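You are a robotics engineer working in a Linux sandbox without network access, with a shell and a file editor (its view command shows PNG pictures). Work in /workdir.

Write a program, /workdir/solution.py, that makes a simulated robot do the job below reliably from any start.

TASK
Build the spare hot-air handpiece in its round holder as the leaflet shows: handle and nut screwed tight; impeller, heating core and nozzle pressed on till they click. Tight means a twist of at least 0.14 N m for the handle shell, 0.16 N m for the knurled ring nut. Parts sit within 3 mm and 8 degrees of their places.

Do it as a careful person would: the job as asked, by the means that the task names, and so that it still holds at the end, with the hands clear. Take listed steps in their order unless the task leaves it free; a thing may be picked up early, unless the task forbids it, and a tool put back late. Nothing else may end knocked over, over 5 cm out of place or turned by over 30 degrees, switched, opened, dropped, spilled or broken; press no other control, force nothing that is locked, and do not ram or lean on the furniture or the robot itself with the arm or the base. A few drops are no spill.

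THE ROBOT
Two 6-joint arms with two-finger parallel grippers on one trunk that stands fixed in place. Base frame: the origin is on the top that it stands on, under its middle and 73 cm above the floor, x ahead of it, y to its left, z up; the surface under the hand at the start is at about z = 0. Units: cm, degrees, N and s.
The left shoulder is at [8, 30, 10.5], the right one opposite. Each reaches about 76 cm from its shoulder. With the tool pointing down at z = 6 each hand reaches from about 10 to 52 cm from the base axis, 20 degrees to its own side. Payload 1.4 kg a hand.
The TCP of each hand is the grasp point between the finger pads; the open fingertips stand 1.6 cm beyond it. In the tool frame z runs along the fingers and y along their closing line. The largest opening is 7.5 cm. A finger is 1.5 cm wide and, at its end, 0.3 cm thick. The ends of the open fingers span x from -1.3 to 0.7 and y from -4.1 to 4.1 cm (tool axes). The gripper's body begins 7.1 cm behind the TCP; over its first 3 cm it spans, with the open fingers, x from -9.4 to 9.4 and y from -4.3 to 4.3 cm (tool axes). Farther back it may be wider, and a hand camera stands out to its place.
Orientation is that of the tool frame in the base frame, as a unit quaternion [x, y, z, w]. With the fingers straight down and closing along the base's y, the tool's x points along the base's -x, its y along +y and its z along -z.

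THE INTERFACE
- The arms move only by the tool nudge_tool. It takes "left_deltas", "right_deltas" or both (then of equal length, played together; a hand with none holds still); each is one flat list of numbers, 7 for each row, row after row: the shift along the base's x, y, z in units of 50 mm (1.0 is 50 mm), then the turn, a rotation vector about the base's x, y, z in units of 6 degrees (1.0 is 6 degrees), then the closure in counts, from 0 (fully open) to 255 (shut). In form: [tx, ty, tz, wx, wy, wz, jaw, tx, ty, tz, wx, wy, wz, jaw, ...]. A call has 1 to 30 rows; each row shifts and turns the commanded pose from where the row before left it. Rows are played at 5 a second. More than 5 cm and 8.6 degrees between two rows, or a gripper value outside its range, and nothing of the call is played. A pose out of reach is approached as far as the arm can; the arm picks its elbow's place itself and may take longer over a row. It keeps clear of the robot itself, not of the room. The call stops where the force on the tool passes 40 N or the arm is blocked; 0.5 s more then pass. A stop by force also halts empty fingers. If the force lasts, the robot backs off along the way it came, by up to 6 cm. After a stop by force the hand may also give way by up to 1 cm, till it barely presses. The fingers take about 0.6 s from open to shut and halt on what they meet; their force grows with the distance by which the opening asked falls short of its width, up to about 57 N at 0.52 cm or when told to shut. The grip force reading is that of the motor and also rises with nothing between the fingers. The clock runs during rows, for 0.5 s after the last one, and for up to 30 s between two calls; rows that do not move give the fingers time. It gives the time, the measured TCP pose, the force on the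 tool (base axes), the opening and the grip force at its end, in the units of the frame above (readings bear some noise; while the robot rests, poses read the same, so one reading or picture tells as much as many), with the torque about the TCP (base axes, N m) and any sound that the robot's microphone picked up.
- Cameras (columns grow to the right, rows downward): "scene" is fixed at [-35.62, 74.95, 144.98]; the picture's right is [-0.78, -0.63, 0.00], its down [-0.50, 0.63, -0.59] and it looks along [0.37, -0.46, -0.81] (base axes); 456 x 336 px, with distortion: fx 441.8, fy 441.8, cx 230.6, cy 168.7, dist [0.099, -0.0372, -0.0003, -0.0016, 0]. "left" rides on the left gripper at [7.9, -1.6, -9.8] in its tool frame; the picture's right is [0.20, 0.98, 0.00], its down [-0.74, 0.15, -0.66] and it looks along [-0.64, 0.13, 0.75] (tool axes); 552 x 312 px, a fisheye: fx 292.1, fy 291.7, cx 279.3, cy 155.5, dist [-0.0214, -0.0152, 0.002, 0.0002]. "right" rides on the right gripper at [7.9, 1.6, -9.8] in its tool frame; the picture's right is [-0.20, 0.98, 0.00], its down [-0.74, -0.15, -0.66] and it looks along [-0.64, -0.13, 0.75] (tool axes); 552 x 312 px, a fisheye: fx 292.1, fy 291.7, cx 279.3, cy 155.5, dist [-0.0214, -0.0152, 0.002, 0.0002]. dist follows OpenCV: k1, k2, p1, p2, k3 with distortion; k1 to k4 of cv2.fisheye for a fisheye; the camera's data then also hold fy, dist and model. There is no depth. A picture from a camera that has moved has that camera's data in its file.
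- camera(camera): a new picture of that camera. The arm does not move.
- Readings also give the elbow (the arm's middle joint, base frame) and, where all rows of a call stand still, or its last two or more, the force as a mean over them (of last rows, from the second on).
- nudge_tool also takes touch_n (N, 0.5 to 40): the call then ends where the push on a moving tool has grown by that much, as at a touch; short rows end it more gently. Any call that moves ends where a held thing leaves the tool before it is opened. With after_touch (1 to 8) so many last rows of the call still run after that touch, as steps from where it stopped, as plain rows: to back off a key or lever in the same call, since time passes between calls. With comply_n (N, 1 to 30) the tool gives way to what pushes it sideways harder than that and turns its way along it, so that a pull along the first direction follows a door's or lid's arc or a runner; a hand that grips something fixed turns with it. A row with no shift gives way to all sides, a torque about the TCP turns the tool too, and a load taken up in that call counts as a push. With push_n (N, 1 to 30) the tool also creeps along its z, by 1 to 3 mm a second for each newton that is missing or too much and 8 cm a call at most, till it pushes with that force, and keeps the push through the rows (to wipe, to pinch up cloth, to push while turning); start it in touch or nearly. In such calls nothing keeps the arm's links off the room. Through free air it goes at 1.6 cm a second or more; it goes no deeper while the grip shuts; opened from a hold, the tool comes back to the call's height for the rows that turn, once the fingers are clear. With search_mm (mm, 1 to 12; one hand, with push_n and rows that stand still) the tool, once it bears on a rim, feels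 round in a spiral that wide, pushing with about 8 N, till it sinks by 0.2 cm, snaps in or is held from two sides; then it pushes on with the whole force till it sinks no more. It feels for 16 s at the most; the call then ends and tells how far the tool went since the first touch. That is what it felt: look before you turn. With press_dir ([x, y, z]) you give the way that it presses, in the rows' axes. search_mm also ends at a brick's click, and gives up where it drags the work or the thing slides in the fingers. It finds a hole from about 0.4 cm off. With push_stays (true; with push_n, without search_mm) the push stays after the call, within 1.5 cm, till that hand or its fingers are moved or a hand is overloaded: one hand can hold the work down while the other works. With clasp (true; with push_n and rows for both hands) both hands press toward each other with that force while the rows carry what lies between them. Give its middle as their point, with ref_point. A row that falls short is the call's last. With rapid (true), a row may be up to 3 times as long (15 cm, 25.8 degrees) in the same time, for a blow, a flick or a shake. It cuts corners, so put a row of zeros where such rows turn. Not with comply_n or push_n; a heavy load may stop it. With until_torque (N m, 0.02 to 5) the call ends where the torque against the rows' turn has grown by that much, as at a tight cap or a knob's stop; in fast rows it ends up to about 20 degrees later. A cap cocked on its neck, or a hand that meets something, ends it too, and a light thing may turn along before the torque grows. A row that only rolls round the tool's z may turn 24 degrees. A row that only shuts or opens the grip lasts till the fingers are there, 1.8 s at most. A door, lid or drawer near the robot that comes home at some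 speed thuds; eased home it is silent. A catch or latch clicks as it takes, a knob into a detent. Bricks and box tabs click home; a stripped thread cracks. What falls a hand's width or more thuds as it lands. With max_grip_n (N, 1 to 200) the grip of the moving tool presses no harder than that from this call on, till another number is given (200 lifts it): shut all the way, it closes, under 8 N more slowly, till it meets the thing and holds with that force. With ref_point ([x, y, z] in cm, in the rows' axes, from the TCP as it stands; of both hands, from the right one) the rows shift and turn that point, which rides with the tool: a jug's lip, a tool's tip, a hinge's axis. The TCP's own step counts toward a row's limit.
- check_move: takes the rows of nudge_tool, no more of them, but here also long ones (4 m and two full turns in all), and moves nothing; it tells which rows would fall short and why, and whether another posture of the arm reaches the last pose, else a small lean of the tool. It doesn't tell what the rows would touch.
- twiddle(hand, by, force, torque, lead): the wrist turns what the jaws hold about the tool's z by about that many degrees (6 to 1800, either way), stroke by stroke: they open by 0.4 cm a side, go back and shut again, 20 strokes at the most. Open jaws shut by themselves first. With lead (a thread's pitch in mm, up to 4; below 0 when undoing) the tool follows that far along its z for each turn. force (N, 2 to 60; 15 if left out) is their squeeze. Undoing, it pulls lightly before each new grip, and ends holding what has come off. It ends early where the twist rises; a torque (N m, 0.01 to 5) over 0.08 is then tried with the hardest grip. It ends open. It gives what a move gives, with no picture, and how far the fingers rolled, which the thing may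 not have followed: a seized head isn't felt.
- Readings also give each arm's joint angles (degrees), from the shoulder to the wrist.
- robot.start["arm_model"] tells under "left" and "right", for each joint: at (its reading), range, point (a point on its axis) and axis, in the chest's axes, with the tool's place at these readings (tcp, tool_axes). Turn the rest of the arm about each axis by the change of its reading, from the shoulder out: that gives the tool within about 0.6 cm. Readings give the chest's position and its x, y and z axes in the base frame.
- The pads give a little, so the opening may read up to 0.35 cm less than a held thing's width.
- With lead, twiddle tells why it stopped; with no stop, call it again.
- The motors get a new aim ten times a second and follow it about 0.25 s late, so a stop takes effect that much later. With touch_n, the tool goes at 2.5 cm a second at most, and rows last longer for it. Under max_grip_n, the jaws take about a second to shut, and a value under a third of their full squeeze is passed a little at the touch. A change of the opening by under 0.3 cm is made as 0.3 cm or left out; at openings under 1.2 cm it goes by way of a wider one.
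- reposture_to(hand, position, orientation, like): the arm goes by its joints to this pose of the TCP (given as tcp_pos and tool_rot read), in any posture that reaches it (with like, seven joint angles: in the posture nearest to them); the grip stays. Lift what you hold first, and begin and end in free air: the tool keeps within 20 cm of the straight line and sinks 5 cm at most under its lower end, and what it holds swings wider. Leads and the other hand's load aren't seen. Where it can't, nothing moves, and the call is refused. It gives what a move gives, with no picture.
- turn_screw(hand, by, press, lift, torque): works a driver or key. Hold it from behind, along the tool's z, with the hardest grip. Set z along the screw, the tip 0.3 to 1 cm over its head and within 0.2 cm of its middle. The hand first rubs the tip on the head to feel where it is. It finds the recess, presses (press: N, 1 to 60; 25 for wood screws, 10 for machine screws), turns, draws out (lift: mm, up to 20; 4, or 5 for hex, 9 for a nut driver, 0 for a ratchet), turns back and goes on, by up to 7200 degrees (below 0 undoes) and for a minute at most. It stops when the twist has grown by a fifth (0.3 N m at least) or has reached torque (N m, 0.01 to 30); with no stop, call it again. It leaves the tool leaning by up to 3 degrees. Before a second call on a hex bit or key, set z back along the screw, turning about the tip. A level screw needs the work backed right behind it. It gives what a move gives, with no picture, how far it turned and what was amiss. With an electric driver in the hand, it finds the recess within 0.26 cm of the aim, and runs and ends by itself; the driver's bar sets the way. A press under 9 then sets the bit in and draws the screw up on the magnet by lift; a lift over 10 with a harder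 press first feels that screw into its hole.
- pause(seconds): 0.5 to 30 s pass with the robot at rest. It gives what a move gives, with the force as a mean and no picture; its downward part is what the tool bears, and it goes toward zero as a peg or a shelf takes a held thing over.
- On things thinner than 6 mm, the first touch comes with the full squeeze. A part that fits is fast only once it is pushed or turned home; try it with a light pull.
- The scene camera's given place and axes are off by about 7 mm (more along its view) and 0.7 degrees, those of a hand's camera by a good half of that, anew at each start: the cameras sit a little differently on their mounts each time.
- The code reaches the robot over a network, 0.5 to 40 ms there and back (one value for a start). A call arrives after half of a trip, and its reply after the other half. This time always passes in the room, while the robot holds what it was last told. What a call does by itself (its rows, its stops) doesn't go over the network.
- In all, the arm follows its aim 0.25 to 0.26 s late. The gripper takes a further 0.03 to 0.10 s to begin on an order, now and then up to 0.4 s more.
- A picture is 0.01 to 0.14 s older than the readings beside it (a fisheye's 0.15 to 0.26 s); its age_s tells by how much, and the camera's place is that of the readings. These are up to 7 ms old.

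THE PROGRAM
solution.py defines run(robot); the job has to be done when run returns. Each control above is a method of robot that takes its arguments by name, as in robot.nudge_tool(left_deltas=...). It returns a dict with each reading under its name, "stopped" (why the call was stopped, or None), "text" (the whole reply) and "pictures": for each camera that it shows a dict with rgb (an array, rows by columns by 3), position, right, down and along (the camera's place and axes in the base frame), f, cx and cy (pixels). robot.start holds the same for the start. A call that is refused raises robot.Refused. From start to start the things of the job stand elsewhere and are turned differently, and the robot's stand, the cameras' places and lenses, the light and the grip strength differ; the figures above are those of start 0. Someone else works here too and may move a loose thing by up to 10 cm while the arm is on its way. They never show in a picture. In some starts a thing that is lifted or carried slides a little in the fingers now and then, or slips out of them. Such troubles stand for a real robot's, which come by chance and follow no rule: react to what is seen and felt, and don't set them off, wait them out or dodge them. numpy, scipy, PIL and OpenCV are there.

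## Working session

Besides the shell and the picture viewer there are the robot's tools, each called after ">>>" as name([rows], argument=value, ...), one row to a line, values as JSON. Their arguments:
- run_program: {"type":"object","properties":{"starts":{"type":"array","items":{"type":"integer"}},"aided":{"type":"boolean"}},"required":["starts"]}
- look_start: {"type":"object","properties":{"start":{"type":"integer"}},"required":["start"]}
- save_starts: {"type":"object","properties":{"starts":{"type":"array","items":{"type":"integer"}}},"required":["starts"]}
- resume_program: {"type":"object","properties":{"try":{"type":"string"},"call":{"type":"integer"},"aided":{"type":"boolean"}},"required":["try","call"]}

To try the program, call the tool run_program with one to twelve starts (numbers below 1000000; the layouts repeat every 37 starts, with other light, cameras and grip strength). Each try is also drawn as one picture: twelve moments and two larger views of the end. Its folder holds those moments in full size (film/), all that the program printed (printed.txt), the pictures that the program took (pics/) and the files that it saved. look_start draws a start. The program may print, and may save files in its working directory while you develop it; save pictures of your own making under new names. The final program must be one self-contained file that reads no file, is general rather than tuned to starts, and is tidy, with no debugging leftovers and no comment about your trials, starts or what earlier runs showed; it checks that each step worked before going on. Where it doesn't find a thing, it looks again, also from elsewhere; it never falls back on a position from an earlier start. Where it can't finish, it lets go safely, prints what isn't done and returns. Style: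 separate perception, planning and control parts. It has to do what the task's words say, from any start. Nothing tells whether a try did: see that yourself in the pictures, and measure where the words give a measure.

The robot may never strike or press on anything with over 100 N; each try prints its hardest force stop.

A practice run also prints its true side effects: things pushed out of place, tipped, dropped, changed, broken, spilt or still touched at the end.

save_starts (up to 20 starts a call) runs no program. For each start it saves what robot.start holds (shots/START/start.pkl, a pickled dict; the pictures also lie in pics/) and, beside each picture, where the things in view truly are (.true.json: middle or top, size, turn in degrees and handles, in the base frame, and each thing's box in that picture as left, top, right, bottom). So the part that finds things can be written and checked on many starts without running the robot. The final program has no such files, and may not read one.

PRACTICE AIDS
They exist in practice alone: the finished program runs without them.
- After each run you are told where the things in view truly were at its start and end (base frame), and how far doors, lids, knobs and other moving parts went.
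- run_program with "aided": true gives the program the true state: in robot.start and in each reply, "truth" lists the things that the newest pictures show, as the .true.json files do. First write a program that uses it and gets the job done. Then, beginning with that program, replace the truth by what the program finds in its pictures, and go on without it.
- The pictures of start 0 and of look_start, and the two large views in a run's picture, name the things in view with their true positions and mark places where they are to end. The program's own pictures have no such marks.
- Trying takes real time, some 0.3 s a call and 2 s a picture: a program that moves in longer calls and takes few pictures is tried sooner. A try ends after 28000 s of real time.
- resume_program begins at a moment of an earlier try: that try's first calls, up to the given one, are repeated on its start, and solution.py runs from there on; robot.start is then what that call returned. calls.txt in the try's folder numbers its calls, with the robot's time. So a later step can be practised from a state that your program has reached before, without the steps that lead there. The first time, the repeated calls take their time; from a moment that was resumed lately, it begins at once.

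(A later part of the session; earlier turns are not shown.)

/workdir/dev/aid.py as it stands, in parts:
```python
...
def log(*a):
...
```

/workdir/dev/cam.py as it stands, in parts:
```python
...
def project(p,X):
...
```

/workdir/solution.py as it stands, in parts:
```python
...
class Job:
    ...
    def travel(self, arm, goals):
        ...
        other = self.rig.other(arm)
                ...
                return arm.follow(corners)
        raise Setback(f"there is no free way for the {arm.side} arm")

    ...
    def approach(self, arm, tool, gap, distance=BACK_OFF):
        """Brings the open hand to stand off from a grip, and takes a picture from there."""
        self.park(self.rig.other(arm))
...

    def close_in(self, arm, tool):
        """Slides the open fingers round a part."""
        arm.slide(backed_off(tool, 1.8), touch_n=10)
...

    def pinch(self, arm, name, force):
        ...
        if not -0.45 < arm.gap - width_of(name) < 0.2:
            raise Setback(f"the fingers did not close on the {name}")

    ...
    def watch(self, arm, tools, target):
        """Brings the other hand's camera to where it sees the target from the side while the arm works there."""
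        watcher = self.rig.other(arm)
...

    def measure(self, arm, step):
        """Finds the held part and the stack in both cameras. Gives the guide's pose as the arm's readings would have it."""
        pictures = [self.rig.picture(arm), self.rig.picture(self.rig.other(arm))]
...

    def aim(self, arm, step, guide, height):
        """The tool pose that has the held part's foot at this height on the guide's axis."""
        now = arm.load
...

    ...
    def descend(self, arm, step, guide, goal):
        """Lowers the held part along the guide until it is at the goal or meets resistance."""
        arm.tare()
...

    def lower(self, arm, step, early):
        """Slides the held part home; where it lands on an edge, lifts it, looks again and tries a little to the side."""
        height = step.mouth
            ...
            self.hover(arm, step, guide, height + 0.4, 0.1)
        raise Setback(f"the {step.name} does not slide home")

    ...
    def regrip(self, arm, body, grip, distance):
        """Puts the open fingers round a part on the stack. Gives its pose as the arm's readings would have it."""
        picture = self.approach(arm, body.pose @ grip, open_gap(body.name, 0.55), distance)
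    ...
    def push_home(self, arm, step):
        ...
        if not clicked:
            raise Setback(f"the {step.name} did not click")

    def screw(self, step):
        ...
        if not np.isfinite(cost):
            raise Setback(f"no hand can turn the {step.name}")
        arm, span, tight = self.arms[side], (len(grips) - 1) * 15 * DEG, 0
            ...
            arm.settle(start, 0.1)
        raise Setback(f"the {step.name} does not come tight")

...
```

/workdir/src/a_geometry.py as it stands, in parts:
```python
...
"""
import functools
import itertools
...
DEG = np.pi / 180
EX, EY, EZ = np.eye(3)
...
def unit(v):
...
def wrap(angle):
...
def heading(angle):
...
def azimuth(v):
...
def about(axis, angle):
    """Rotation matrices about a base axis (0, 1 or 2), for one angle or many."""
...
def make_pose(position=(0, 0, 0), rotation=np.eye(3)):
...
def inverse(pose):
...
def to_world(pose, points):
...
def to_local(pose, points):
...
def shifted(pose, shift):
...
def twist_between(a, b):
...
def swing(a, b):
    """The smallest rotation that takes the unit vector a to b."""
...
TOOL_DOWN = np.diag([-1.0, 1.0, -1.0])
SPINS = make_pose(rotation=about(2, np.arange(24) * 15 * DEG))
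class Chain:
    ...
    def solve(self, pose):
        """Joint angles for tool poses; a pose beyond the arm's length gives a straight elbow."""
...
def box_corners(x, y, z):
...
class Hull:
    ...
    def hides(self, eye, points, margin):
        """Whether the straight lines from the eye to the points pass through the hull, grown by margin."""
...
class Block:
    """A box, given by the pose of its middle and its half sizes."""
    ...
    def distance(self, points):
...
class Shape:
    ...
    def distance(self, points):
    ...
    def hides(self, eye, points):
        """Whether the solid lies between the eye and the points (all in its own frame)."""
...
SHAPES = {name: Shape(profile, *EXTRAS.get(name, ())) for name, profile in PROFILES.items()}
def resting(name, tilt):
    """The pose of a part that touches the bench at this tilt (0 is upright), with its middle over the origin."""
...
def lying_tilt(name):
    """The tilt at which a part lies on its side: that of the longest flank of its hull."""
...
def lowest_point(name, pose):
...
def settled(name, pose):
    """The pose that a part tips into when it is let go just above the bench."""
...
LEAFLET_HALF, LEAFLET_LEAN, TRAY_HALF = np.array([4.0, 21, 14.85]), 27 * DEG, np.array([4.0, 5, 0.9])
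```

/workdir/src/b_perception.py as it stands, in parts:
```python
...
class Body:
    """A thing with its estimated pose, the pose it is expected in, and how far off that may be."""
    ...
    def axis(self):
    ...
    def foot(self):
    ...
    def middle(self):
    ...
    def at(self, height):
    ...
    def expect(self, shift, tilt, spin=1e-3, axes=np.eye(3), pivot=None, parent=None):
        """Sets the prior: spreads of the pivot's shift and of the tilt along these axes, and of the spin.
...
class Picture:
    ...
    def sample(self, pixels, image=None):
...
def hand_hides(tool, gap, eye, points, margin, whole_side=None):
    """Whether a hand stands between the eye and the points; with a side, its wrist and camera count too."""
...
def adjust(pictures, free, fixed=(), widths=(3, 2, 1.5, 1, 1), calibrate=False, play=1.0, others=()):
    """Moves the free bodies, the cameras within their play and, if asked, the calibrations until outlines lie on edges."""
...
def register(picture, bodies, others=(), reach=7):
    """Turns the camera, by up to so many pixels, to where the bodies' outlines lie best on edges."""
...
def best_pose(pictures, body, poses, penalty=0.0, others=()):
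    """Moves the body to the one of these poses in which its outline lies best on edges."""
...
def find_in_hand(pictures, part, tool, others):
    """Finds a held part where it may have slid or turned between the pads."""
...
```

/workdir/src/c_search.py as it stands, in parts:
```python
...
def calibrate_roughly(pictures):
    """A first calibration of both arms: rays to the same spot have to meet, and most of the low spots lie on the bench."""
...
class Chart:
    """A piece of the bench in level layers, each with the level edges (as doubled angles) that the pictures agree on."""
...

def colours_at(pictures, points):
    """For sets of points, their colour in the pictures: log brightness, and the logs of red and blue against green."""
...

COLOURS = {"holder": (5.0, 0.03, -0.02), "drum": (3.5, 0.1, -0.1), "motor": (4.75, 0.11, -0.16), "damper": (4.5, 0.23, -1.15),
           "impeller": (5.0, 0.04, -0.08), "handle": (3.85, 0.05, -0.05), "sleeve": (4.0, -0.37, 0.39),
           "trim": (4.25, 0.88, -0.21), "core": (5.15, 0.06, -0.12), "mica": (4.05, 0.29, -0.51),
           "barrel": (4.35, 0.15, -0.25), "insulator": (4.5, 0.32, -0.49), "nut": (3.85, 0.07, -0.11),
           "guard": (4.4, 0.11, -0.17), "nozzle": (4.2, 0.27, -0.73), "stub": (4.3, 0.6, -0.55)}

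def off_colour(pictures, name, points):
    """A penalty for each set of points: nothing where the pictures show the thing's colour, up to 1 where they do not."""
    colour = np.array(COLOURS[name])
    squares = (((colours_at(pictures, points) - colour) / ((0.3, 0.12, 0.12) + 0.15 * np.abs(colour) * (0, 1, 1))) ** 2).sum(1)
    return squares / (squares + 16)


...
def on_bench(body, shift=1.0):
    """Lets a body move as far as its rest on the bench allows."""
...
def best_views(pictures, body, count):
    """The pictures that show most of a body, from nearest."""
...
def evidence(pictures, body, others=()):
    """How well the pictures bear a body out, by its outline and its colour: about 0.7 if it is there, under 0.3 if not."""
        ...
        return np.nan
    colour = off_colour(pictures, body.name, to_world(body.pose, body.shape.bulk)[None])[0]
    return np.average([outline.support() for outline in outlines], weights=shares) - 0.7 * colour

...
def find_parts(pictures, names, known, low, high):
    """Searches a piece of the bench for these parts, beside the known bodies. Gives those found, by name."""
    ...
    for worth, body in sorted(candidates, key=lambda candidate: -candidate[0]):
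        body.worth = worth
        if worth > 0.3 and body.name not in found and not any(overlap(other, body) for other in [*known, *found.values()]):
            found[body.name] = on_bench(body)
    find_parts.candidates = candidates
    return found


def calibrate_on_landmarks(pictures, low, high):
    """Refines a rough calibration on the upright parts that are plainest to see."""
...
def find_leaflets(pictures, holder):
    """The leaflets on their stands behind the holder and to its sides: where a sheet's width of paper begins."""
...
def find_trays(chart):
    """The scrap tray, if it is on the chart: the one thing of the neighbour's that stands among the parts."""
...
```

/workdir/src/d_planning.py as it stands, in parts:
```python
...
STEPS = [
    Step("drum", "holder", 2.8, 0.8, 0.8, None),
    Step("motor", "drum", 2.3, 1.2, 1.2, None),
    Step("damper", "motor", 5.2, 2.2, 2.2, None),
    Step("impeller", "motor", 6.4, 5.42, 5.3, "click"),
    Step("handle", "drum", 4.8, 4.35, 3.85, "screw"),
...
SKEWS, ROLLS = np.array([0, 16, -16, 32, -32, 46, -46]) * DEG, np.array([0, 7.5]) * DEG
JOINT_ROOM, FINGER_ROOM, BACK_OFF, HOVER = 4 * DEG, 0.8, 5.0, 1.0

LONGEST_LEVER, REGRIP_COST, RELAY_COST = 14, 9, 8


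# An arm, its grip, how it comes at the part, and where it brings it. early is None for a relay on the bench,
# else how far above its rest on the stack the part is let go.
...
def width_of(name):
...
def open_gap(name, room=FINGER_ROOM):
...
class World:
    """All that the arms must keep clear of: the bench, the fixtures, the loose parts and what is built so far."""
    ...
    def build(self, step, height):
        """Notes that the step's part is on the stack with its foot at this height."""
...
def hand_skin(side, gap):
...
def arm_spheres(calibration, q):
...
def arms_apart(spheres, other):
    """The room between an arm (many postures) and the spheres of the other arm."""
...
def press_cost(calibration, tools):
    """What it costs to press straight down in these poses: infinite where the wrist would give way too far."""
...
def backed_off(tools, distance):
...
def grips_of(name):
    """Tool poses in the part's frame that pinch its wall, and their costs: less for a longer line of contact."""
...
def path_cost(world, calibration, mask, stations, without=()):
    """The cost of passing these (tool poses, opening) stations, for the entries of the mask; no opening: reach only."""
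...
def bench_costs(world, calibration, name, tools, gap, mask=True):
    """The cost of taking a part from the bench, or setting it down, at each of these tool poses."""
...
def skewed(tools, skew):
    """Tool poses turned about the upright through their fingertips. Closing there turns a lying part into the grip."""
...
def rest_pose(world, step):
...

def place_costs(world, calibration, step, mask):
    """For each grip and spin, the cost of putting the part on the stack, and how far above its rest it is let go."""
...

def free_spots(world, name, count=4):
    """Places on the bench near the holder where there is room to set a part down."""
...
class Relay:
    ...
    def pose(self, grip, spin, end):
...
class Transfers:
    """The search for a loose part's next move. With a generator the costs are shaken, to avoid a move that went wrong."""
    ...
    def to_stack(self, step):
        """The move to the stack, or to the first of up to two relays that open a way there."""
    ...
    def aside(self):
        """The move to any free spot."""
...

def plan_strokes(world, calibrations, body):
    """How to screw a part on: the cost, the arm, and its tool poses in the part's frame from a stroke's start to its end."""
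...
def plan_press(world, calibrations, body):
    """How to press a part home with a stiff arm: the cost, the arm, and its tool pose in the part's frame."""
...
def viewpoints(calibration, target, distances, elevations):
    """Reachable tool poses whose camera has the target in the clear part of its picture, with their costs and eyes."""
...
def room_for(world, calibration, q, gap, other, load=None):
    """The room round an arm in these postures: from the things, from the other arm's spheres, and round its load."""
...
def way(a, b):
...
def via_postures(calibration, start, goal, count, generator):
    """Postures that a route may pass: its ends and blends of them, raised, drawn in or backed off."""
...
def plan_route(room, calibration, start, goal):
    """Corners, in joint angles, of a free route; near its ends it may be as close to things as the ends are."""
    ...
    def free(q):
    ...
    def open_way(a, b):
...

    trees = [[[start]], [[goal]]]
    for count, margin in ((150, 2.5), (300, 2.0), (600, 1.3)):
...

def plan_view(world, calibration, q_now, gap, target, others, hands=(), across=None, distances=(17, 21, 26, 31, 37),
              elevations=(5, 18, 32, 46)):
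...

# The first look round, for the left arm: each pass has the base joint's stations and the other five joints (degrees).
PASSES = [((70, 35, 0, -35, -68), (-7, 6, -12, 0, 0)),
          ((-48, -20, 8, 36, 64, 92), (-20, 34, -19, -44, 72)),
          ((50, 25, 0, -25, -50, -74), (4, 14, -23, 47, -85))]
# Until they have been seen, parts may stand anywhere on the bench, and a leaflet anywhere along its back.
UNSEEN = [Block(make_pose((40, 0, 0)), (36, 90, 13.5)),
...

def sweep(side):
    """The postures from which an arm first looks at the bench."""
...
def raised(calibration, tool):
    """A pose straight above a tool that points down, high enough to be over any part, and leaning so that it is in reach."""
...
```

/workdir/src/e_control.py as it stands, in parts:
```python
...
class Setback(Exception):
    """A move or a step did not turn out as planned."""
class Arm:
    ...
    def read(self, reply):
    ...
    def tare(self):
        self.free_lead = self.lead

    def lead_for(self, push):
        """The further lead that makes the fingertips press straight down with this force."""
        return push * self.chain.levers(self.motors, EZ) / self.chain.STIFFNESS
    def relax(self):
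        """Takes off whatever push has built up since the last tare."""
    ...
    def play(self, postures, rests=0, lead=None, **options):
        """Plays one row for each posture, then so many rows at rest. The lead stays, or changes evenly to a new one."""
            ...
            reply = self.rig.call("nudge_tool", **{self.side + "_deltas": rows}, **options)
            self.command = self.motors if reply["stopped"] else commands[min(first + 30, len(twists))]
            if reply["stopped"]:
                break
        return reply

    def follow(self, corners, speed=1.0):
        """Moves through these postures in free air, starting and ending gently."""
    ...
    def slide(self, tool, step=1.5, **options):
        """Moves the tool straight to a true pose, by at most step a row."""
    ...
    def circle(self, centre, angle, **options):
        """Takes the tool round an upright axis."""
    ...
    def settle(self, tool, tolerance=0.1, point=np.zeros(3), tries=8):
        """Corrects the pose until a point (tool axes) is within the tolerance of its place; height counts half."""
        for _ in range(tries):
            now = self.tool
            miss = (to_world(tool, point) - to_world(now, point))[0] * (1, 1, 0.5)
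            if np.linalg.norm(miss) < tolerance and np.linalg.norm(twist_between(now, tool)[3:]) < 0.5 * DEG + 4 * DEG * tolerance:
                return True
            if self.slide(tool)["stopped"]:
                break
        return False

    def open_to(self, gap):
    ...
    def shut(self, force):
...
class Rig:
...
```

```bash
cd /workdir; python - <<'E'
import re
# ---------------- planning
s=open('src/d_planning.py').read()
s=s.replace('''LONGEST_LEVER, REGRIP_COST, RELAY_COST = 14, 9, 8


# An arm,''','''LONGEST_LEVER, REGRIP_COST, RELAY_COST = 14, 9, 8

# An arm,''').replace("0.8, 5.0, 1.0\n\nLONGEST","0.8, 5.0, 1.0\nLONGEST")
a=s.index('def place_costs'); b=s.index('def free_spots')
s=s[:a]+'''def release_heights(step):
    """How far above its rest a part may be let go, to slide down the rest of its guide by itself."""
    return [height for height in (0, 0.3, 0.6, 1.0, 1.5, 2.5, 3.5) if height < 0.7 * (step.mouth - step.rest)]


def stays_put(step):
    """Whether a part stays straight on its guide when it is let go before it is home."""
    return step.mouth - step.rest > 0.5 or step.finish == "screw"


def place_costs(world, calibration, step, mask):
    """For each grip and spin, the cost of putting the part on the stack, and how far above its rest it is let go."""
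    width, gap = width_of(step.name), open_gap(step.name, 0.45)
    tools = rest_pose(world, step) @ SPINS @ grips_of(step.name)[0][:, None]
    regrip = pressing = np.zeros(tools.shape[:2])
    if step.finish == "click":
        regrip = regrip + (REGRIP_COST if stays_put(step) else np.inf)
        pressing = np.minimum(press_cost(calibration, tools), regrip)
    above = shifted(tools, (world.top + HOVER - step.rest) * EZ)
    base = path_cost(world, calibration, mask & np.isfinite(pressing), [(above, width), (shifted(above, 0.7 * EZ), None)],
                     without=[step.name])
    best, early = np.full(base.shape, np.inf), np.zeros(base.shape)
    for height in release_heights(step):
        low, extra = shifted(tools, height * EZ), 2.5 * height + (regrip if height else pressing)
        stations = [(low, width), (low, gap), (backed_off(low, 2), gap), (backed_off(low, BACK_OFF), gap),
                    (shifted(low, (above - low)[..., :3, 3] / 2), width)]
        cost = extra + np.maximum(base, path_cost(world, calibration, best > base + extra, stations, without=[step.name]))
        early, best = np.where(cost < best, height, early), np.minimum(cost, best)
    return best, early


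def release_height(world, calibration, step, tool, planned):
    """Where to let go of a part, from the tool pose that would hold it at its rest as it now sits in the hand; or None."""
    skin = hand_skin(calibration.side, round(open_gap(step.name, 0.45), 1))
    for height in release_heights(step):
        tools = shifted(tool, np.linspace(height, step.mouth + 0.6 - step.rest, 4)[:, None] * EZ)
        clear = skin.room(world, tools, 0, skin.needs, [step.name]) >= 0.3 * skin.needs
        if height >= planned and clear.all() and calibration.chain.room(calibration.solve(tools)).min() > DEG:
            return height
    return None


'''+s[b:]
a=s.index('def plan_strokes')
s=s[:a]+'''def plan_set_down(world, calibration, name, grip):
    """Poses, best first, in which a part that is held with this grip can be set down on the bench."""
    tilts = np.r_[0, 15 * DEG, 30 * DEG, lying_tilt(name)]
    rests = np.array([SPINS[::2, None] @ resting(name, tilt) @ SPINS for tilt in tilts])
    poses = make_pose(np.reshape(free_spots(world, name, 6), (-1, 1, 1, 1, 3))) @ rests
    costs = bench_costs(world, calibration, name, poses @ grip, open_gap(name)) + np.array([0, 8, 16, 5])[:, None, None]
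    return poses[np.isfinite(costs)][np.argsort(costs[np.isfinite(costs)])]


def world_at(world, step):
    """The world as it will be when the turn of a later step has come."""
    later = World()
    later.fixtures, later.built, later.loose = world.fixtures, dict(world.built), dict(world.loose)
    for earlier in STEPS[:STEPS.index(step)]:
        later.loose.pop(earlier.name, None)
        later.build(earlier, earlier.seat)
    return later


'''+s[a:]
a=s.index('    trees = [[[start]], [[goal]]]'); b=s.index('def plan_view')
s=s[:a]+'''    def grow(tree, via):
        branches = tree[:1] + sorted(tree[1:], key=lambda branch: way(branch[-1], via))[:2]
        grown = next(([branch + [via]] for branch in branches if open_way(branch[-1], via)), [])
        tree += grown
        return grown

    trees = [[[start]], [[goal]]]
    for count, margin in ((150, 2.5), (300, 2.0), (600, 1.3)):
        if open_way(start, goal):
            return ends
        vias = via_postures(calibration, start, goal, count, generator)
        for via in sorted(vias[free(vias)], key=lambda q: way(start, q) + way(q, goal)):
            reached = grow(trees[0], via) + grow(trees[1], via)
            if len(reached) == 2:
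                rest, corners = reached[0][1:] + reached[1][-2::-1], [start]
                while rest:
                    last = next(i for i in reversed(range(len(rest))) if i == 0 or open_way(corners[-1], rest[i]))
                    corners, rest = corners + [rest[last]], rest[last + 1:]
                return np.array(corners)
    return None


'''+s[b:]
a=s.index('def plan_view'); b=s.index('# The first look round')
s=s[:a]+'''FROM_THE_SIDE, FROM_ABOVE = ((17, 21, 26, 31, 37), (5, 18, 32, 46)), ((26, 31, 37), (35, 50, 65, 80))


def plan_view(world, calibration, q_now, gap, target, others, ranges, across=(), hands=()):
    """Postures, best first, from which an arm's camera sees the target, at one of the (distances, elevations) of ranges.

    others are spheres to keep clear of, across are directions that the line of sight should be square to,
    and hands are the (tool, opening, side) of hands that may hide the target.
    """
    tools, cost, eyes = viewpoints(calibration, target, *ranges)
    sight, q = unit(target - eyes), calibration.solve(tools)
    cost = cost + np.linalg.norm(target - eyes, axis=1) / 7 + way(q_now, q) / 100
    cost = cost + 7 * ((sight @ unit(np.reshape(across, (-1, 3))).T) ** 2).sum(1)
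    lines = target - sight[:, None] * np.arange(5, 17, 1.5)[:, None]
    order = np.argsort(cost + 6 * (world.distance(lines).min(1) < 0.7))[:1500]
    order = order[room_for(world, calibration, q[order], gap, others) > 3.2][:60] if len(order) else order
    ring = target + 1.2 * np.vstack([heading(np.arange(6) * np.pi / 3) + h * EZ for h in (-0.5, 0.5)])
    for i in order:
        hidden = hand_hides(tools[i], gap, eyes[i], ring, 0.1)
        for tool, opening, side in hands:
            hidden |= hand_hides(tool, opening, eyes[i], ring, 0.1, side)
        cost[i] += 6 * hidden.mean()
    return q[order[np.argsort(cost[order])]]


def parking(calibration):
    """Postures for an arm that is not needed: drawn in, high, and turned outward a little or more."""
    outward = np.sign(calibration.chain.base[1]) * np.array([20, 50, 80]) * DEG
    return calibration.solve(make_pose(calibration.chain.base + 21 * heading(outward) + 20 * EZ,
                                       about(2, outward) @ about(1, -22 * DEG) @ TOOL_DOWN))


'''+s[b:]
s=s.replace("(4, 14, -23, 47, -85)","(-3, 18, -21, 47, -85)")
a=s.index('# Until they have been seen'); b=s.index('def sweep')
s=s[:a]+'''BENCH = np.array([(0, -52), (66, 74)])
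ROBOT_BLOCKS = [Block(make_pose((-1, 0, 40)), (4, 4, 40)), Block(make_pose((0, 0, 2)), (5.5, 5.5, 2))] + [
    Block(make_pose((6, y, 4)), (4.5, 4.5, 4)) for y in (30, -30)]


def keep_out(y, half_width, height, back):
    """Blocks over a stretch of the bench where things of this height may stand anywhere, and a leaflet along its back."""
    return [Block(make_pose((40, y, 0)), (36, half_width, height)),
            Block(make_pose((back, y, 0), about(1, LEAFLET_LEAN)) @ make_pose((10, 0, 15)), (10, half_width, 15))]


def neighbours(world):
    """Blocks over the neighbours' places, which begin on both sides of the parts."""
    x, y, _ = world.built["holder"].foot
    edges = [(sign, max([sign * y + 47] + [sign * body.middle[1] + 8 for body in world.bodies])) for sign in (1, -1)]
    return [block for sign, edge in edges for block in keep_out(sign * (edge + 40), 40, 7.5, x + 6)]


'''+s[b:]
open('src/d_planning.py','w').write(s)

# ---------------- search
s=open('src/c_search.py').read()
a=s.index('def colours_at'); b=s.index('COLOURS =')
s=s[:a]+'''def colours_at(pictures, points, others=()):
    """For sets of points, their colour in the pictures: log brightness, and the logs of red and blue against green."""
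    total, weights = 0, 1e-6
    for picture in pictures:
        pixels = picture.project(points)
        weight = picture.sample(pixels, picture.clear) * np.linalg.norm(points - picture.eye, axis=2).clip(25) ** -3 * 3e4
        for other in others:
            hidden = other.shape.hides(to_local(other.pose, picture.eye), to_local(other.pose, points.reshape(-1, 3)))
            weight = weight * np.where(hidden, 0.01, 1).reshape(weight.shape)
        total = total + (np.log(picture.sample(pixels) + 8) * weight[..., None]).sum(1)
        weights = weights + weight.sum(1, keepdims=True)
    return total / weights @ np.array([[1 / 3, 1, 0], [1 / 3, -1, -1], [1 / 3, 0, 1]])


'''+s[b:]
s=s.replace('''def off_colour(pictures, name, points):''','''def off_colour(pictures, name, points, others=()):''')
s=s.replace('''    colour = np.array(COLOURS[name])
    squares = (((colours_at(pictures, points) - colour) / ((0.3, 0.12, 0.12) + 0.15 * np.abs(colour) * (0, 1, 1))) ** 2).sum(1)
''','''    colour = np.array(COLOURS[name])
    spread = (0.3, 0.12, 0.12) + 0.15 * np.abs(colour) * (0, 1, 1)
    squares = (((colours_at(pictures, points, others) - colour) / spread) ** 2).sum(1)
''')
s=s.replace('''    colour = off_colour(pictures, body.name, to_world(body.pose, body.shape.bulk)[None])[0]
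''','''    others = [other for other in others if other is not body]
    colour = off_colour(pictures, body.name, to_world(body.pose, body.shape.bulk)[None], others)[0]
''')
s=s.replace("        body.worth = worth\n","").replace("    find_parts.candidates = candidates\n","")
a=s.index('def calibrate_on_landmarks')
s=s[:a]+'''def follow_part(pictures, body, others):
    """Finds a loose part near where it should be. Gives the part as it is found, and the evidence for it."""
    body = Body(body.name, body.pose)
    turns = about(2, np.array([0] if abs(body.axis[2]) > 0.9 else [-9, -6, -3, 0, 3, 6, 9]) * DEG)
    shifts = box_corners(*[np.arange(-0.9, 0.95, 0.1)] * 2, [0])
    poses = (make_pose(body.middle + shifts[:, None], turns) @ make_pose(-body.middle) @ body.pose).reshape(-1, 4, 4)
    best_pose(pictures, body, poses, 0.08 * np.linalg.norm(poses[:, :3, 3] - body.foot, axis=1), others)
    adjust(pictures, [on_bench(body, 0.3)], widths=(2, 1.5, 1, 1), play=0, others=others)
    return on_bench(body), evidence(pictures, body, others)


def find_on_stack(pictures, part, stack, heights):
    """Fits the stack, and on it a part at one of these heights. Gives the evidence for that part."""
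    holder, *rest = stack
    for picture in pictures:
        register(picture, stack, [part])
    rises = heights - part.foot[2]
    best_pose(pictures, part, shifted(part.pose, rises[:, None] * part.axis), 0.04 * np.minimum(np.abs(rises), 1), rest)
    part.expect([0.04, 0.04, 0.3], 1 * DEG, 3 * DEG if part.name == "drum" else 1e-3, parent=part.parent)
    adjust(pictures, rest + [part], [holder], (2, 1.5, 1), play=2)
    return evidence(pictures, part, rest)


'''+s[a:]
open('src/c_search.py','w').write(s)

# ---------------- control
s=open('src/e_control.py').read()
s=s.replace('''            self.command = self.motors if reply["stopped"] else commands[min(first + 30, len(twists))]
            if reply["stopped"]:
''','''            self.command = self.motors if reply["stopped"] else commands[min(first + 30, len(twists))]
            if self.held is not None and self.gap < width_of(self.held.name) - 0.6:
                raise Setback(f"the {self.held.name} slipped out of the {self.side} hand")
            if reply["stopped"]:
''')
s=s.replace('''        for _ in range(tries):
            now = self.tool
''','''        lead = self.lead
        for _ in range(tries):
            now = self.tool
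''').replace('''            if self.slide(tool)["stopped"]:
                break
''','''            if self.slide(tool)["stopped"] or way(lead, self.lead) > 1.5:
                break
''')
open('src/e_control.py','w').write(s)
E
cat > src/f_job.py <<'E'


class Scout:
    """Moves the arms through free air, and keeps the world up to date from their pictures."""

    def __init__(self, robot):
        self.rig, self.world = Rig(robot), World()
        self.arms, self.furniture = self.rig.arms, ROBOT_BLOCKS
        self.missing = {}  # the parts that are lost from sight, each with the place where it was last, if there is one

    def note(self, *words): pass  #DEV

    def room_round(self, arm):
        """The function that gives the room round an arm, and round its load, in any postures."""
        other = self.rig.other(arm)
        spheres = arm_spheres(other.calibration, other.q)
        load = None if arm.held is None else to_world(inverse(arm.grip), arm.held.shape.skin())
        return lambda q: room_for(self.world, arm.calibration, q, arm.gap, spheres, load)

    def travel(self, arm, goals):
        """Takes the arm to the first of these postures to which there is a free route. Gives its number."""
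        for number, goal in enumerate(np.atleast_2d(goals)[:4]):
            corners = plan_route(self.room_round(arm), arm.calibration, arm.q, goal)
            if corners is not None:
                arm.follow(corners)
                return number
        raise Setback(f"there is no free way for the {arm.side} arm")

    def park(self, arm, clear_of=None):
        """Takes an arm out of the way, also of a posture that the other arm is going to have."""
        goals = parking(arm.calibration)
        room = self.room_round(arm)(goals)
        if clear_of is not None:
            spheres = arm_spheres(self.rig.other(arm).calibration, clear_of)
            room = np.minimum(room, arms_apart(arm_spheres(arm.calibration, goals), spheres) - 3)
        goals = goals[np.argsort(-np.minimum(room, 3), kind="stable")]
        if np.abs(arm.q - goals[0]).max() > 3 * DEG:
            self.travel(arm, goals)

    def look_round(self):
        """Pictures of the whole bench."""
        pictures = []
        for arm in self.arms.values():
            self.park(self.rig.other(arm))
            postures = sweep(arm.side)
            for posture in postures[self.room_round(arm)(postures) > 1.5]:
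                with contextlib.suppress(Setback):
                    self.travel(arm, posture)
                    pictures.append(self.rig.picture(arm))
        return pictures

    def look_at(self, target, ranges, count):
        """Pictures of a place from different sides."""
        pictures = []
        for arm in sorted(self.arms.values(), key=lambda arm: np.linalg.norm(arm.chain.base - target)):
            with contextlib.suppress(Setback):
                while len(pictures) < count:
                    other = self.rig.other(arm)
                    self.park(other)
                    self.travel(arm, plan_view(self.world, arm.calibration, arm.q, arm.gap, target,
                                               arm_spheres(other.calibration, other.q), ranges,
                                               [target - picture.eye for picture in pictures]))
                    pictures.append(self.rig.picture(arm))
        if not pictures:
            raise Setback("no camera can be brought to look")
        return pictures

    def watch(self, arm, tools, target):
        """Brings the other hand's camera to where it sees the target from the side while the arm works there."""
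        watcher = self.rig.other(arm)
        spheres = np.vstack([arm_spheres(arm.calibration, arm.calibration.solve(tool)) for tool in tools])
        eye = (tools[0] @ arm.calibration.mount)[:3, 3]
        self.travel(watcher, plan_view(self.world, watcher.calibration, watcher.q, watcher.gap, target, spheres, FROM_THE_SIDE,
                                       [(target - eye) * (1, 1, 0)], [(tools[0], arm.gap, arm.side)]))

    def survey(self):
        """Looks the bench over, calibrates the arms on what they see, and finds the holder and the parts."""
        self.world.fixtures = ROBOT_BLOCKS + keep_out(0, 90, 13.5, 34)
        for arm in self.arms.values():
            arm.slide(raised(arm.calibration, arm.tool), 3)
        pictures = self.look_round()
        calibrate_roughly(pictures)
        calibrate_on_landmarks(pictures, *BENCH)
        found = find_parts(pictures, list(SHAPES), [], *BENCH)
        adjust(pictures, list(found.values()), widths=(2, 1.5, 1, 1), calibrate=True, play=1.5)
        if "holder" not in found:
            raise Setback("the holder was not found")
        holder = self.world.built["holder"] = found.pop("holder")
        self.world.loose, self.missing = found, {step.name: None for step in STEPS if step.name not in found}
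        self.furniture = ROBOT_BLOCKS + find_leaflets(pictures, holder) + find_trays(Chart(pictures, *self.workplace))
        self.world.fixtures = self.furniture + neighbours(self.world)
        self.note("survey", pictures)  #DEV

    @property
    def workplace(self):
        """The corners of the piece of the bench on which the parts can be."""
        return np.c_[BENCH[:, 0], self.world.built["holder"].foot[1] + np.array([-47, 50])]

    def review(self, pictures):
        """Checks the loose parts that new pictures show well. Those that are not where they were become missing."""
        for body in list(self.world.loose.values()):
            views = [view for view in best_views(pictures, body, 4) if np.linalg.norm(view.eye - body.middle) < 38]
            if views and follow_part(views, body, [other for other in self.world.bodies if other is not body])[1] < 0.2:
                self.note("gone", body, views)  #DEV
                self.lose(body.name, body.middle)

    def lose(self, name, place):
        self.world.loose.pop(name, None)
        self.missing[name] = place

    def search(self, pictures, low, high):
        """Searches a piece of the bench for all missing parts."""
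        adjust(pictures, [], self.world.bodies, (3, 2, 1.5), play=1.5)
        self.review(pictures)
        for name, body in find_parts(pictures, list(self.missing), self.world.bodies, low, high).items():
            self.world.loose[name] = body
            del self.missing[name]
            self.note("found", body, pictures)  #DEV
        self.world.fixtures = self.furniture + neighbours(self.world)

    def look_for(self, name):
        """Looks for a missing part round the place where it was last, and then all over the bench."""
        place = self.missing[name]
        if place is not None:
            self.missing[name], place, shape = None, place * (1, 1, 0), SHAPES[name]
            self.world.fixtures = self.world.fixtures + [Block(make_pose(place), (11, 11, max(shape.height, 2 * shape.radius)))]
            self.search(self.look_at(place, FROM_ABOVE, 3), place[:2] - 17, place[:2] + 17)
        if name in self.missing:
            self.search(self.look_round(), *self.workplace)


GRIP_FORCE = {"drum": 25, "motor": 25, "damper": 15, "impeller": 25, "handle": 40, "sleeve": 15, "trim": 20, "core": 30,
              "mica": 15, "barrel": 25, "insulator": 15, "nut": 25, "guard": 20, "nozzle": 30}
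# The pads slip at about 0.4 N m under the screwing grip, which makes it a torque limiter.
SCREWING_GRIP, TIGHT_TORQUE, PRESSING_GRIP, HARDEST_PRESS = 25, 0.2, 50, 32
# Where to try next, relative to the place seen, when a part lands on a rim.
PECKS = np.vstack([np.zeros((2, 3)), 0.1 * heading(np.arange(6) * 2.1 + np.arange(6) // 3), 0.2 * heading(np.arange(4) * 2.36)])
HEIGHT_TOLERANCE, ATTEMPTS = 0.2, 9


class Worker(Scout):
    """What the hands do with one part: take it, set it down, slide it on, press it, screw it."""

    def approach(self, arm, tool, gap, distance=BACK_OFF):
        """Brings the open hand to stand off from a grip, and takes a picture from there."""
        goal = arm.calibration.solve(backed_off(tool, distance))
        self.park(self.rig.other(arm), goal)
        self.travel(arm, goal)
        arm.open_to(gap)
        return self.rig.picture(arm)

    def close_in(self, arm, tool):
        """Slides the open fingers round a part."""
        arm.slide(backed_off(tool, 1.8), touch_n=10)
        arm.settle(backed_off(tool, 1.6), 0.15)
        arm.tare()
        arm.slide(backed_off(tool, 0.3), 0.5, touch_n=10)
        arm.settle(tool, 0.06)
        if np.linalg.norm(twist_between(arm.tool, tool)[:3]) > 0.35:
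            raise Setback(f"the {arm.side} hand's fingers met something")

    def pinch(self, arm, name, force):
        arm.shut(force)
        if not -0.45 < arm.gap - width_of(name) < 0.2:
            raise Setback(f"the fingers did not close on the {name}")

    def hold(self, arm, body, pose):
        """Notes that the hand holds a body, which the pads have centred from this pose in tool axes."""
        centred = make_pose(pose[:3, 3] * (1, 0, 1), swing(pose[:3, 2], unit(pose[:3, 2] * (1, 0, 1))) @ pose[:3, :3])
        arm.held, arm.grip = body, inverse(centred)

    def take(self, name, plan):
        """Takes a loose part from the bench, if it is still where the plan has it."""
        arm, planned = self.arms[plan.side], self.world.loose[name]
        picture = self.approach(arm, skewed(planned.pose @ plan.grip, plan.skew), plan.gap)
        body, worth = follow_part([picture], planned, [other for other in self.world.bodies if other is not planned])
        self.note("take", name, picture, body, twist_between(planned.pose, body.pose), worth)  #DEV
        if not worth > 0.25:
            self.lose(name, planned.middle)
        self.review([picture])
        if any(place is not None for place in self.missing.values()):
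            raise Setback("a part is not where it was")
        self.world.loose[name] = body
        if np.linalg.norm(body.middle - planned.middle) > 0.7:
            raise Setback(f"the {name} has shifted")
        seen = arm.tool @ inverse(picture.tool) @ body.pose
        try:
            self.close_in(arm, skewed(seen @ plan.grip, plan.skew))
            self.pinch(arm, name, GRIP_FORCE[name])
        except Setback:
            self.lose(name, body.middle)
            raise
        self.hold(arm, self.world.loose.pop(name), inverse(skewed(arm.tool, -plan.skew)) @ seen)
        self.note("gripped", arm.gap, width_of(name), twist_between(seen @ plan.grip, arm.tool))  #DEV
        arm.slide(shifted(arm.tool, 3.5 * EZ), 1.0)
        return arm

    def let_go(self, arm, name, distance=BACK_OFF, room=0.45):
        arm.held = None
        arm.open_to(open_gap(name, room))
        arm.slide(backed_off(arm.tool, distance), 1.0)

    def set_down(self, arm, tools):
        """Sets the held part down on the bench, with the first of these tool poses that can be reached."""
        part, postures = arm.held, arm.calibration.solve(shifted(tools, 3.5 * EZ))
        self.park(self.rig.other(arm), postures[0])
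        tool = tools[self.travel(arm, postures)]
        self.find_load(arm, [self.rig.picture(arm)], [])
        tool = shifted(tool, (0.1 - lowest_point(part.name, tool @ inverse(arm.grip))[2]) * EZ)
        arm.slide(shifted(tool, 0.6 * EZ), 0.8, touch_n=10)
        arm.settle(tool, 0.1)
        part.pose = settled(part.name, arm.load)
        self.world.loose[part.name] = on_bench(part)
        self.let_go(arm, part.name, room=FINGER_ROOM)

    def find_load(self, arm, pictures, stack):
        """Finds how the held part sits in the hand, whose own picture is the first, and fits the stack with it."""
        own, part = pictures[0], arm.held
        part.pose = own.tool @ inverse(arm.grip)
        find_in_hand(pictures, part, own.tool, stack)
        part.expect([0.15, 0.03, 0.15], [0.7 * DEG, 3 * DEG, 0.7 * DEG], 2 * DEG if part.name == "drum" else 1e-3,
                    own.tool[:3, :3], own.tool[:3, 3], own)
        adjust(pictures, [part] + stack, [self.world.built["holder"], *self.world.loose.values()], (2, 1.5, 1, 1), play=2)
        self.note("slid", twist_between(inverse(arm.grip), inverse(own.tool) @ part.pose))  #DEV
        arm.grip = inverse(part.pose) @ own.tool

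    def measure(self, arm, step):
        """Finds the held part and the stack in both cameras. Gives the guide's pose as the arm's readings would have it."""
        pictures = [self.rig.picture(arm), self.rig.picture(self.rig.other(arm))]
        holder, *stack = self.world.built.values()
        arm.held.pose = arm.load
        for picture in pictures:
            register(picture, [holder] + stack, [arm.held])
        self.find_load(arm, pictures, stack)
        self.note("measure", step.name, pictures, arm.held, self.world.built[step.guide])  #DEV
        return arm.tool @ inverse(pictures[0].tool) @ self.world.built[step.guide].pose

    def aim(self, arm, step, guide, height):
        """The tool pose that has the held part's foot at this height on the guide's axis."""
        now = arm.load
        rotation = guide[:3, :3] if step.name == "drum" else swing(now[:3, 2], guide[:3, 2]) @ now[:3, :3]
        return make_pose(guide[:3, 3] + guide[:3, 2] * (height - guide[2, 3]) / guide[2, 2], rotation) @ arm.grip

    def hover(self, arm, step, guide, height, tolerance):
        arm.settle(self.aim(arm, step, guide, height), tolerance, inverse(arm.grip)[:3, 3])

    def bring(self, arm, step, plan):
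        """Carries the held part over the stack and lines it up just above its mouth. Gives the height to let it go at."""
        above = self.world.top + HOVER
        tools = [shifted(plan.goal, (h - step.rest) * EZ) @ arm.grip for h in (step.mouth + 0.4, above, step.rest)]
        self.park(self.rig.other(arm), arm.calibration.solve(tools[1]))
        self.travel(arm, arm.calibration.solve(tools[1]))
        self.watch(arm, tools + [backed_off(tools[2], BACK_OFF)], self.world.built["holder"].at(step.mouth + 0.2))
        guide = self.measure(arm, step)
        early = self.release_height(arm, step, plan.early)
        self.hover(arm, step, guide, above - 0.2, 0.1)
        arm.slide(self.aim(arm, step, guide, step.mouth + 0.6), 0.6, touch_n=8)
        self.hover(arm, step, guide, step.mouth + 0.4, 0.06)
        return early

    def release_height(self, arm, step, planned):
        tool = self.aim(arm, step, self.world.built[step.guide].pose, step.rest)
        early = release_height(self.world, arm.calibration, step, tool, planned)
        if early is None:
            raise Setback(f"the {step.name} sits too badly in the hand")
        return early

    def descend(self, arm, step, guide, goal):
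        """Lowers the held part along the guide until it is at the goal or meets resistance."""
        arm.tare()
        for _ in range(30):
            height = arm.load[2, 3]
            entering = height > step.mouth - 0.5
            if height < goal + 0.05 or arm.push > (1.5 if height < step.rest + 0.2 else 2.5 if entering else 5):
                break
            stride = 0.5 if entering or arm.push > 1.5 else 1.5
            if arm.slide(self.aim(arm, step, guide, max(height - stride, goal - 0.15)), 0.5, rests=1)["stopped"]:
                break
        self.note("   down", arm.load[2, 3], to_local(guide, arm.load[:3, 3])[:2] * 10, arm.push, arm.force)  #DEV
        arm.relax()

    def lower(self, arm, step, early):
        """Slides the held part home; where it lands on an edge, lifts it, looks again and tries a little to the side."""
        height = min(step.mouth, arm.load[2, 3])
        for peck in PECKS:
            guide = shifted(self.measure(arm, step), peck)
            self.hover(arm, step, guide, height + 0.25, 0.04)
            self.descend(arm, step, guide, step.rest + (early or -0.3))
            height = arm.load[2, 3]
            if height < step.rest + early + 0.25:
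                return
            self.hover(arm, step, guide, height + 0.4, 0.1)
        raise Setback(f"the {step.name} does not slide home")

    def regrip(self, arm, body, grip, distance):
        """Puts the open fingers round a part on the stack. Gives its pose as the arm's readings would have it."""
        picture = self.approach(arm, body.pose @ grip, open_gap(body.name, 0.55), distance)
        holder, *stack = self.world.built.values()
        register(picture, [holder] + stack)
        adjust([picture], stack, [holder], (2, 1.5, 1), play=2)
        self.note("take", body.name, picture, body, np.zeros(6), 0.0)  #DEV
        seen = arm.tool @ inverse(picture.tool) @ make_pose(body.foot, swing(body.axis, EZ) @ body.pose[:3, :3])
        self.close_in(arm, seen @ grip)
        return seen

    def reach_for(self, step):
        """Puts the open fingers round the step's part on the stack, with a stiff arm. Gives the arm and the part's pose."""
        body = self.world.built[step.name]
        cost, side, grip = plan_press(self.world, self.rig.calibrations, body)
        self.note("PRESS", cost, side, (body.pose @ grip)[:3, 2])  #DEV
        if not np.isfinite(cost):
            raise Setback(f"no hand can reach the {step.name} on the stack")
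        return self.arms[side], self.regrip(self.arms[side], body, grip, 3.5)

    def press(self, arm, step):
        """Presses the part between the fingers straight down, harder and harder. Tells whether it clicked."""
        self.pinch(arm, step.name, PRESSING_GRIP)
        arm.tare()
        start = arm.tool
        for _ in range(HARDEST_PRESS // 3):
            sunk = start[2, 3] - arm.tool[2, 3]
            if self.rig.clicked or sunk > step.rest - step.seat + 1.5:
                break
            drift = arm.calibration.solve(shifted(start, -sunk * EZ)) - arm.calibration.solve(arm.tool)
            if arm.play([arm.motors + 0.7 * drift] * 2, rests=2, lead=arm.lead + arm.lead_for(3))["stopped"]:
                break
            self.note("   press", twist_between(start, arm.tool), arm.push, arm.force)  #DEV
        arm.relax()
        return self.rig.clicked

    def stroke(self, arm, centre, angle):
        """Turns the hand clockwise round the stack, pressing lightly if it grips. Gives the twist that it ends with."""
        arm.tare()
        arm.circle(centre, -angle, rests=3, lead=arm.lead + arm.lead_for(2 * (arm.jaw == 255)))
        twist = arm.torque[2]
        self.note("   stroke", arm.torque, arm.force, arm.gap, arm.tool[2, 3])  #DEV
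        arm.relax()
        return twist

    def screw(self, step):
        """Turns a part clockwise, stroke by stroke, until the pads slip on it. Gives the arm."""
        body = self.world.built[step.name]
        cost, side, grips = plan_strokes(self.world, self.rig.calibrations, body)
        self.note("STROKES", cost, side, len(grips), (body.pose @ grips[0])[:3, 2])  #DEV
        if not np.isfinite(cost):
            raise Setback(f"no hand can turn the {step.name}")
        arm, span, tight = self.arms[side], (len(grips) - 1) * 15 * DEG, 0
        seen = self.regrip(arm, body, grips[0], BACK_OFF)
        idle, travel = self.stroke(arm, seen[:3, 3], span), max(seen[2, 3] - step.seat, 0)
        for count in range(int(4 * 2 * np.pi / span)):
            start = shifted(seen, -min(0.2 * count * span / (2 * np.pi), travel, 0.3) * EZ) @ grips[0]
            arm.circle(seen[:3, 3], wrap(azimuth(start[:3, 1]) - azimuth(arm.tool[:3, 1])))
            arm.settle(start, 0.1)
            self.pinch(arm, step.name, SCREWING_GRIP)
            tight = (tight + 1) * (self.stroke(arm, seen[:3, 3], span) - idle > TIGHT_TORQUE)
            if tight == 2:
                self.let_go(arm, step.name)
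                return arm
            arm.open_to(open_gap(step.name, 0.55))
        raise Setback(f"the {step.name} does not come tight")


class Job(Worker):
    """The steps of the leaflet in their order, each one checked, and tried in other ways until it has worked."""

    def __init__(self, robot):
        super().__init__(robot)
        self.generator, self.done = np.random.default_rng(0), []

    def run(self):
        try:
            self.survey()
            for step in STEPS:
                self.do(step)
                self.done.append(step.name)
                self.note("done", step)  #DEV
        except (Setback, self.rig.robot.Refused) as setback:
            print(f"Stopped, as {setback}. Not done:", ", ".join(step.name for step in STEPS[len(self.done):]))
        for arm in self.arms.values():
            with contextlib.suppress(Setback, self.rig.robot.Refused):
                self.free_hand(arm)
            with contextlib.suppress(Setback, self.rig.robot.Refused):
                self.park(arm)

    def do(self, step):
        self.rig.sounds = []
        for attempt in range(ATTEMPTS):
            try:
                if attempt:
                    self.recover(step)
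                if step.name == "handle" and step.name not in self.world.built:
                    self.make_room(step)
                if step.name not in self.world.built:
                    self.put_on(step, self.generator if attempt > 1 else None)
                return self.finish(step)
            except Setback as setback:
                print(f"Trying again, as {setback}.")
                self.note("SETBACK", setback)  #DEV
        raise Setback(f"the {step.name} could not be fitted")

    def free_hand(self, arm):
        """Sets down what a hand holds, or opens it and takes it back from whatever it has met."""
        arm.relax()
        if arm.held is not None:
            holder, load = self.world.built["holder"], arm.load
            if np.linalg.norm((load[:3, 3] - holder.foot)[:2]) < 2:
                arm.slide(shifted(arm.tool, max(self.world.top + HOVER - load[2, 3], 0) * EZ), 0.6)
            poses = plan_set_down(self.world, arm.calibration, arm.held.name, arm.grip)
            if len(poses) == 0:
                raise Setback(f"there is no place for the {arm.held.name}")
            self.set_down(arm, poses[:4] @ arm.grip)
        elif arm.jaw == 255 or arm.near_work:
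            arm.open_to(max(arm.gap + 1, arm.opening))
            arm.slide(backed_off(arm.tool, 3.5), 1.0)

    def recover(self, step):
        """Frees the hands after a setback, and finds out where the parts are."""
        for arm in self.arms.values():
            if arm.slipped:
                name, load, arm.held = arm.held.name, arm.load, None
                if name == step.name and np.linalg.norm((load[:3, 3] - self.world.built["holder"].foot)[:2]) < 1:
                    self.world.build(step, step.rest)
                else:
                    self.lose(name, load[:3, 3])
            self.free_hand(arm)
        for name in [name for name, place in self.missing.items() if place is not None]:
            if name in self.missing:
                self.look_for(name)

    def shift_aside(self, name):
        plan = Transfers(self.world, self.rig.calibrations, name).aside()
        self.note("ASIDE", name, plan.cost)  #DEV
        if np.isfinite(plan.cost):
            self.set_down(self.take(name, plan), (plan.goal @ plan.grip)[None])

    def make_room(self, step):
        """Moves those parts away from the holder that no hand could take once the stack has grown."""
        for later in STEPS[STEPS.index(step) + 1:]:
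            body = self.world.loose.get(later.name)
            if body is not None and np.linalg.norm(body.middle - self.world.built["holder"].foot) < 13:
                if Transfers(world_at(self.world, later), self.rig.calibrations, later.name).to_stack(later).cost > 45:
                    self.shift_aside(later.name)

    def put_on(self, step, generator):
        """Takes the step's part, by way of the bench if it needs another grip, and slides it on its guide."""
        if step.name == "drum" and step.name in self.world.loose:
            self.lose(step.name, self.world.loose[step.name].middle)
        if step.name in self.missing:
            self.look_for(step.name)
        for _ in range(4):
            if step.name in self.missing:
                raise Setback(f"the {step.name} was not found")
            plan = Transfers(self.world, self.rig.calibrations, step.name, generator).to_stack(step)
            self.note("PLAN", step.name, plan)  #DEV
            if not np.isfinite(plan.cost):
                self.clear_round(step.name)
            elif plan.early is None:
                self.set_down(self.take(step.name, plan), (plan.goal @ plan.grip)[None])
            else:
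                arm = self.take(step.name, plan)
                return self.slide_on(arm, step, self.bring(arm, step, plan))
        raise Setback(f"there is no way to bring the {step.name} to the stack")

    def clear_round(self, name):
        """Moves a part that is hemmed in, or else one of its nearest neighbours."""
        place = self.world.loose[name].middle
        for body in sorted(self.world.loose.values(), key=lambda body: body.distance(place))[:3]:
            self.shift_aside(body.name)
            if self.world.loose[body.name] is not body:
                return

    def slide_on(self, arm, step, early):
        """Lowers the held part to its rest, presses it home if this grip allows, and lets go."""
        for _ in range(3):
            self.lower(arm, step, early)
            if step.finish != "click" or early or stays_put(step) and press_cost(arm.calibration, arm.tool) > REGRIP_COST + 1:
                break
            if self.press(arm, step) or stays_put(step):
                break
            arm.slide(shifted(arm.tool, (step.mouth + 0.6 - arm.load[2, 3]) * EZ), 0.6)
        else:
            raise Setback(f"the {step.name} did not click")
        self.world.build(step, step.seat if self.rig.clicked else step.rest)
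        self.let_go(arm, step.name)

    def height_on_stack(self, step, expected):
        """How high the step's part sits. If the cameras do not confirm what is expected, one looks from elsewhere."""
        pictures = [self.rig.picture(arm) for arm in self.arms.values()]
        for again in (False, True):
            part = self.world.build(step, expected)
            if again:
                pictures = self.look_at(part.middle, FROM_THE_SIDE, 3)
            worth = find_on_stack(pictures, part, [body for body in self.world.built.values() if body is not part],
                                  np.arange(step.seat - 0.3, step.mouth + 0.3, 0.05))
            self.note("HEIGHT", step.name, pictures, part, expected, worth)  #DEV
            if worth > 0.25 and abs(part.foot[2] - expected) < HEIGHT_TOLERANCE:
                return self.world.build(step, expected).foot[2]
        if not worth > 0.15:
            self.lose(step.name, self.world.built.pop(step.name).middle)
            raise Setback(f"the {step.name} is not on the stack")
        return part.foot[2]

    def finish(self, step):
        """Checks that the part has come to its rest, then presses or screws it home, and checks that too."""
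        clicked = step.finish == "click" and self.rig.clicked
        if self.height_on_stack(step, step.seat if clicked else step.rest) > step.rest + HEIGHT_TOLERANCE and not clicked:
            arm, seen = self.reach_for(step)
            self.pinch(arm, step.name, GRIP_FORCE[step.name])
            self.hold(arm, self.world.built.pop(step.name), inverse(arm.tool) @ seen)
            self.watch(arm, [arm.tool, self.aim(arm, step, seen, step.rest)], seen[:3, 3])
            self.slide_on(arm, step, self.release_height(arm, step, 0))
            raise Setback(f"the {step.name} had stuck")
        if step.finish == "click" and not clicked:
            arm, _ = self.reach_for(step)
            clicked = self.press(arm, step)
            self.let_go(arm, step.name, 3.5)
            if not clicked:
                raise Setback(f"the {step.name} did not click")
        elif step.finish == "screw":
            arm = self.screw(step)
            self.watch(arm, [arm.tool], self.world.built[step.name].foot)
            if self.height_on_stack(step, step.seat) > step.seat + HEIGHT_TOLERANCE:
                raise Setback(f"the {step.name} is not home")
        self.world.build(step, step.seat)


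def run(robot):
    Job(robot).run()
E
python - <<'E'
s=open('/workdir/src/a_geometry.py').read()
s=s.replace("import functools","import contextlib\nimport functools"); open('/workdir/src/a_geometry.py','w').write(s)
E
grep -h "heard" runs/*/log.txt | sed 's/.*heard/heard/' | cut -c1-120 | sort | uniq -c
```

```text
      3 heard: snap
      1 heard: thud
      1 heard: thud, thud
```

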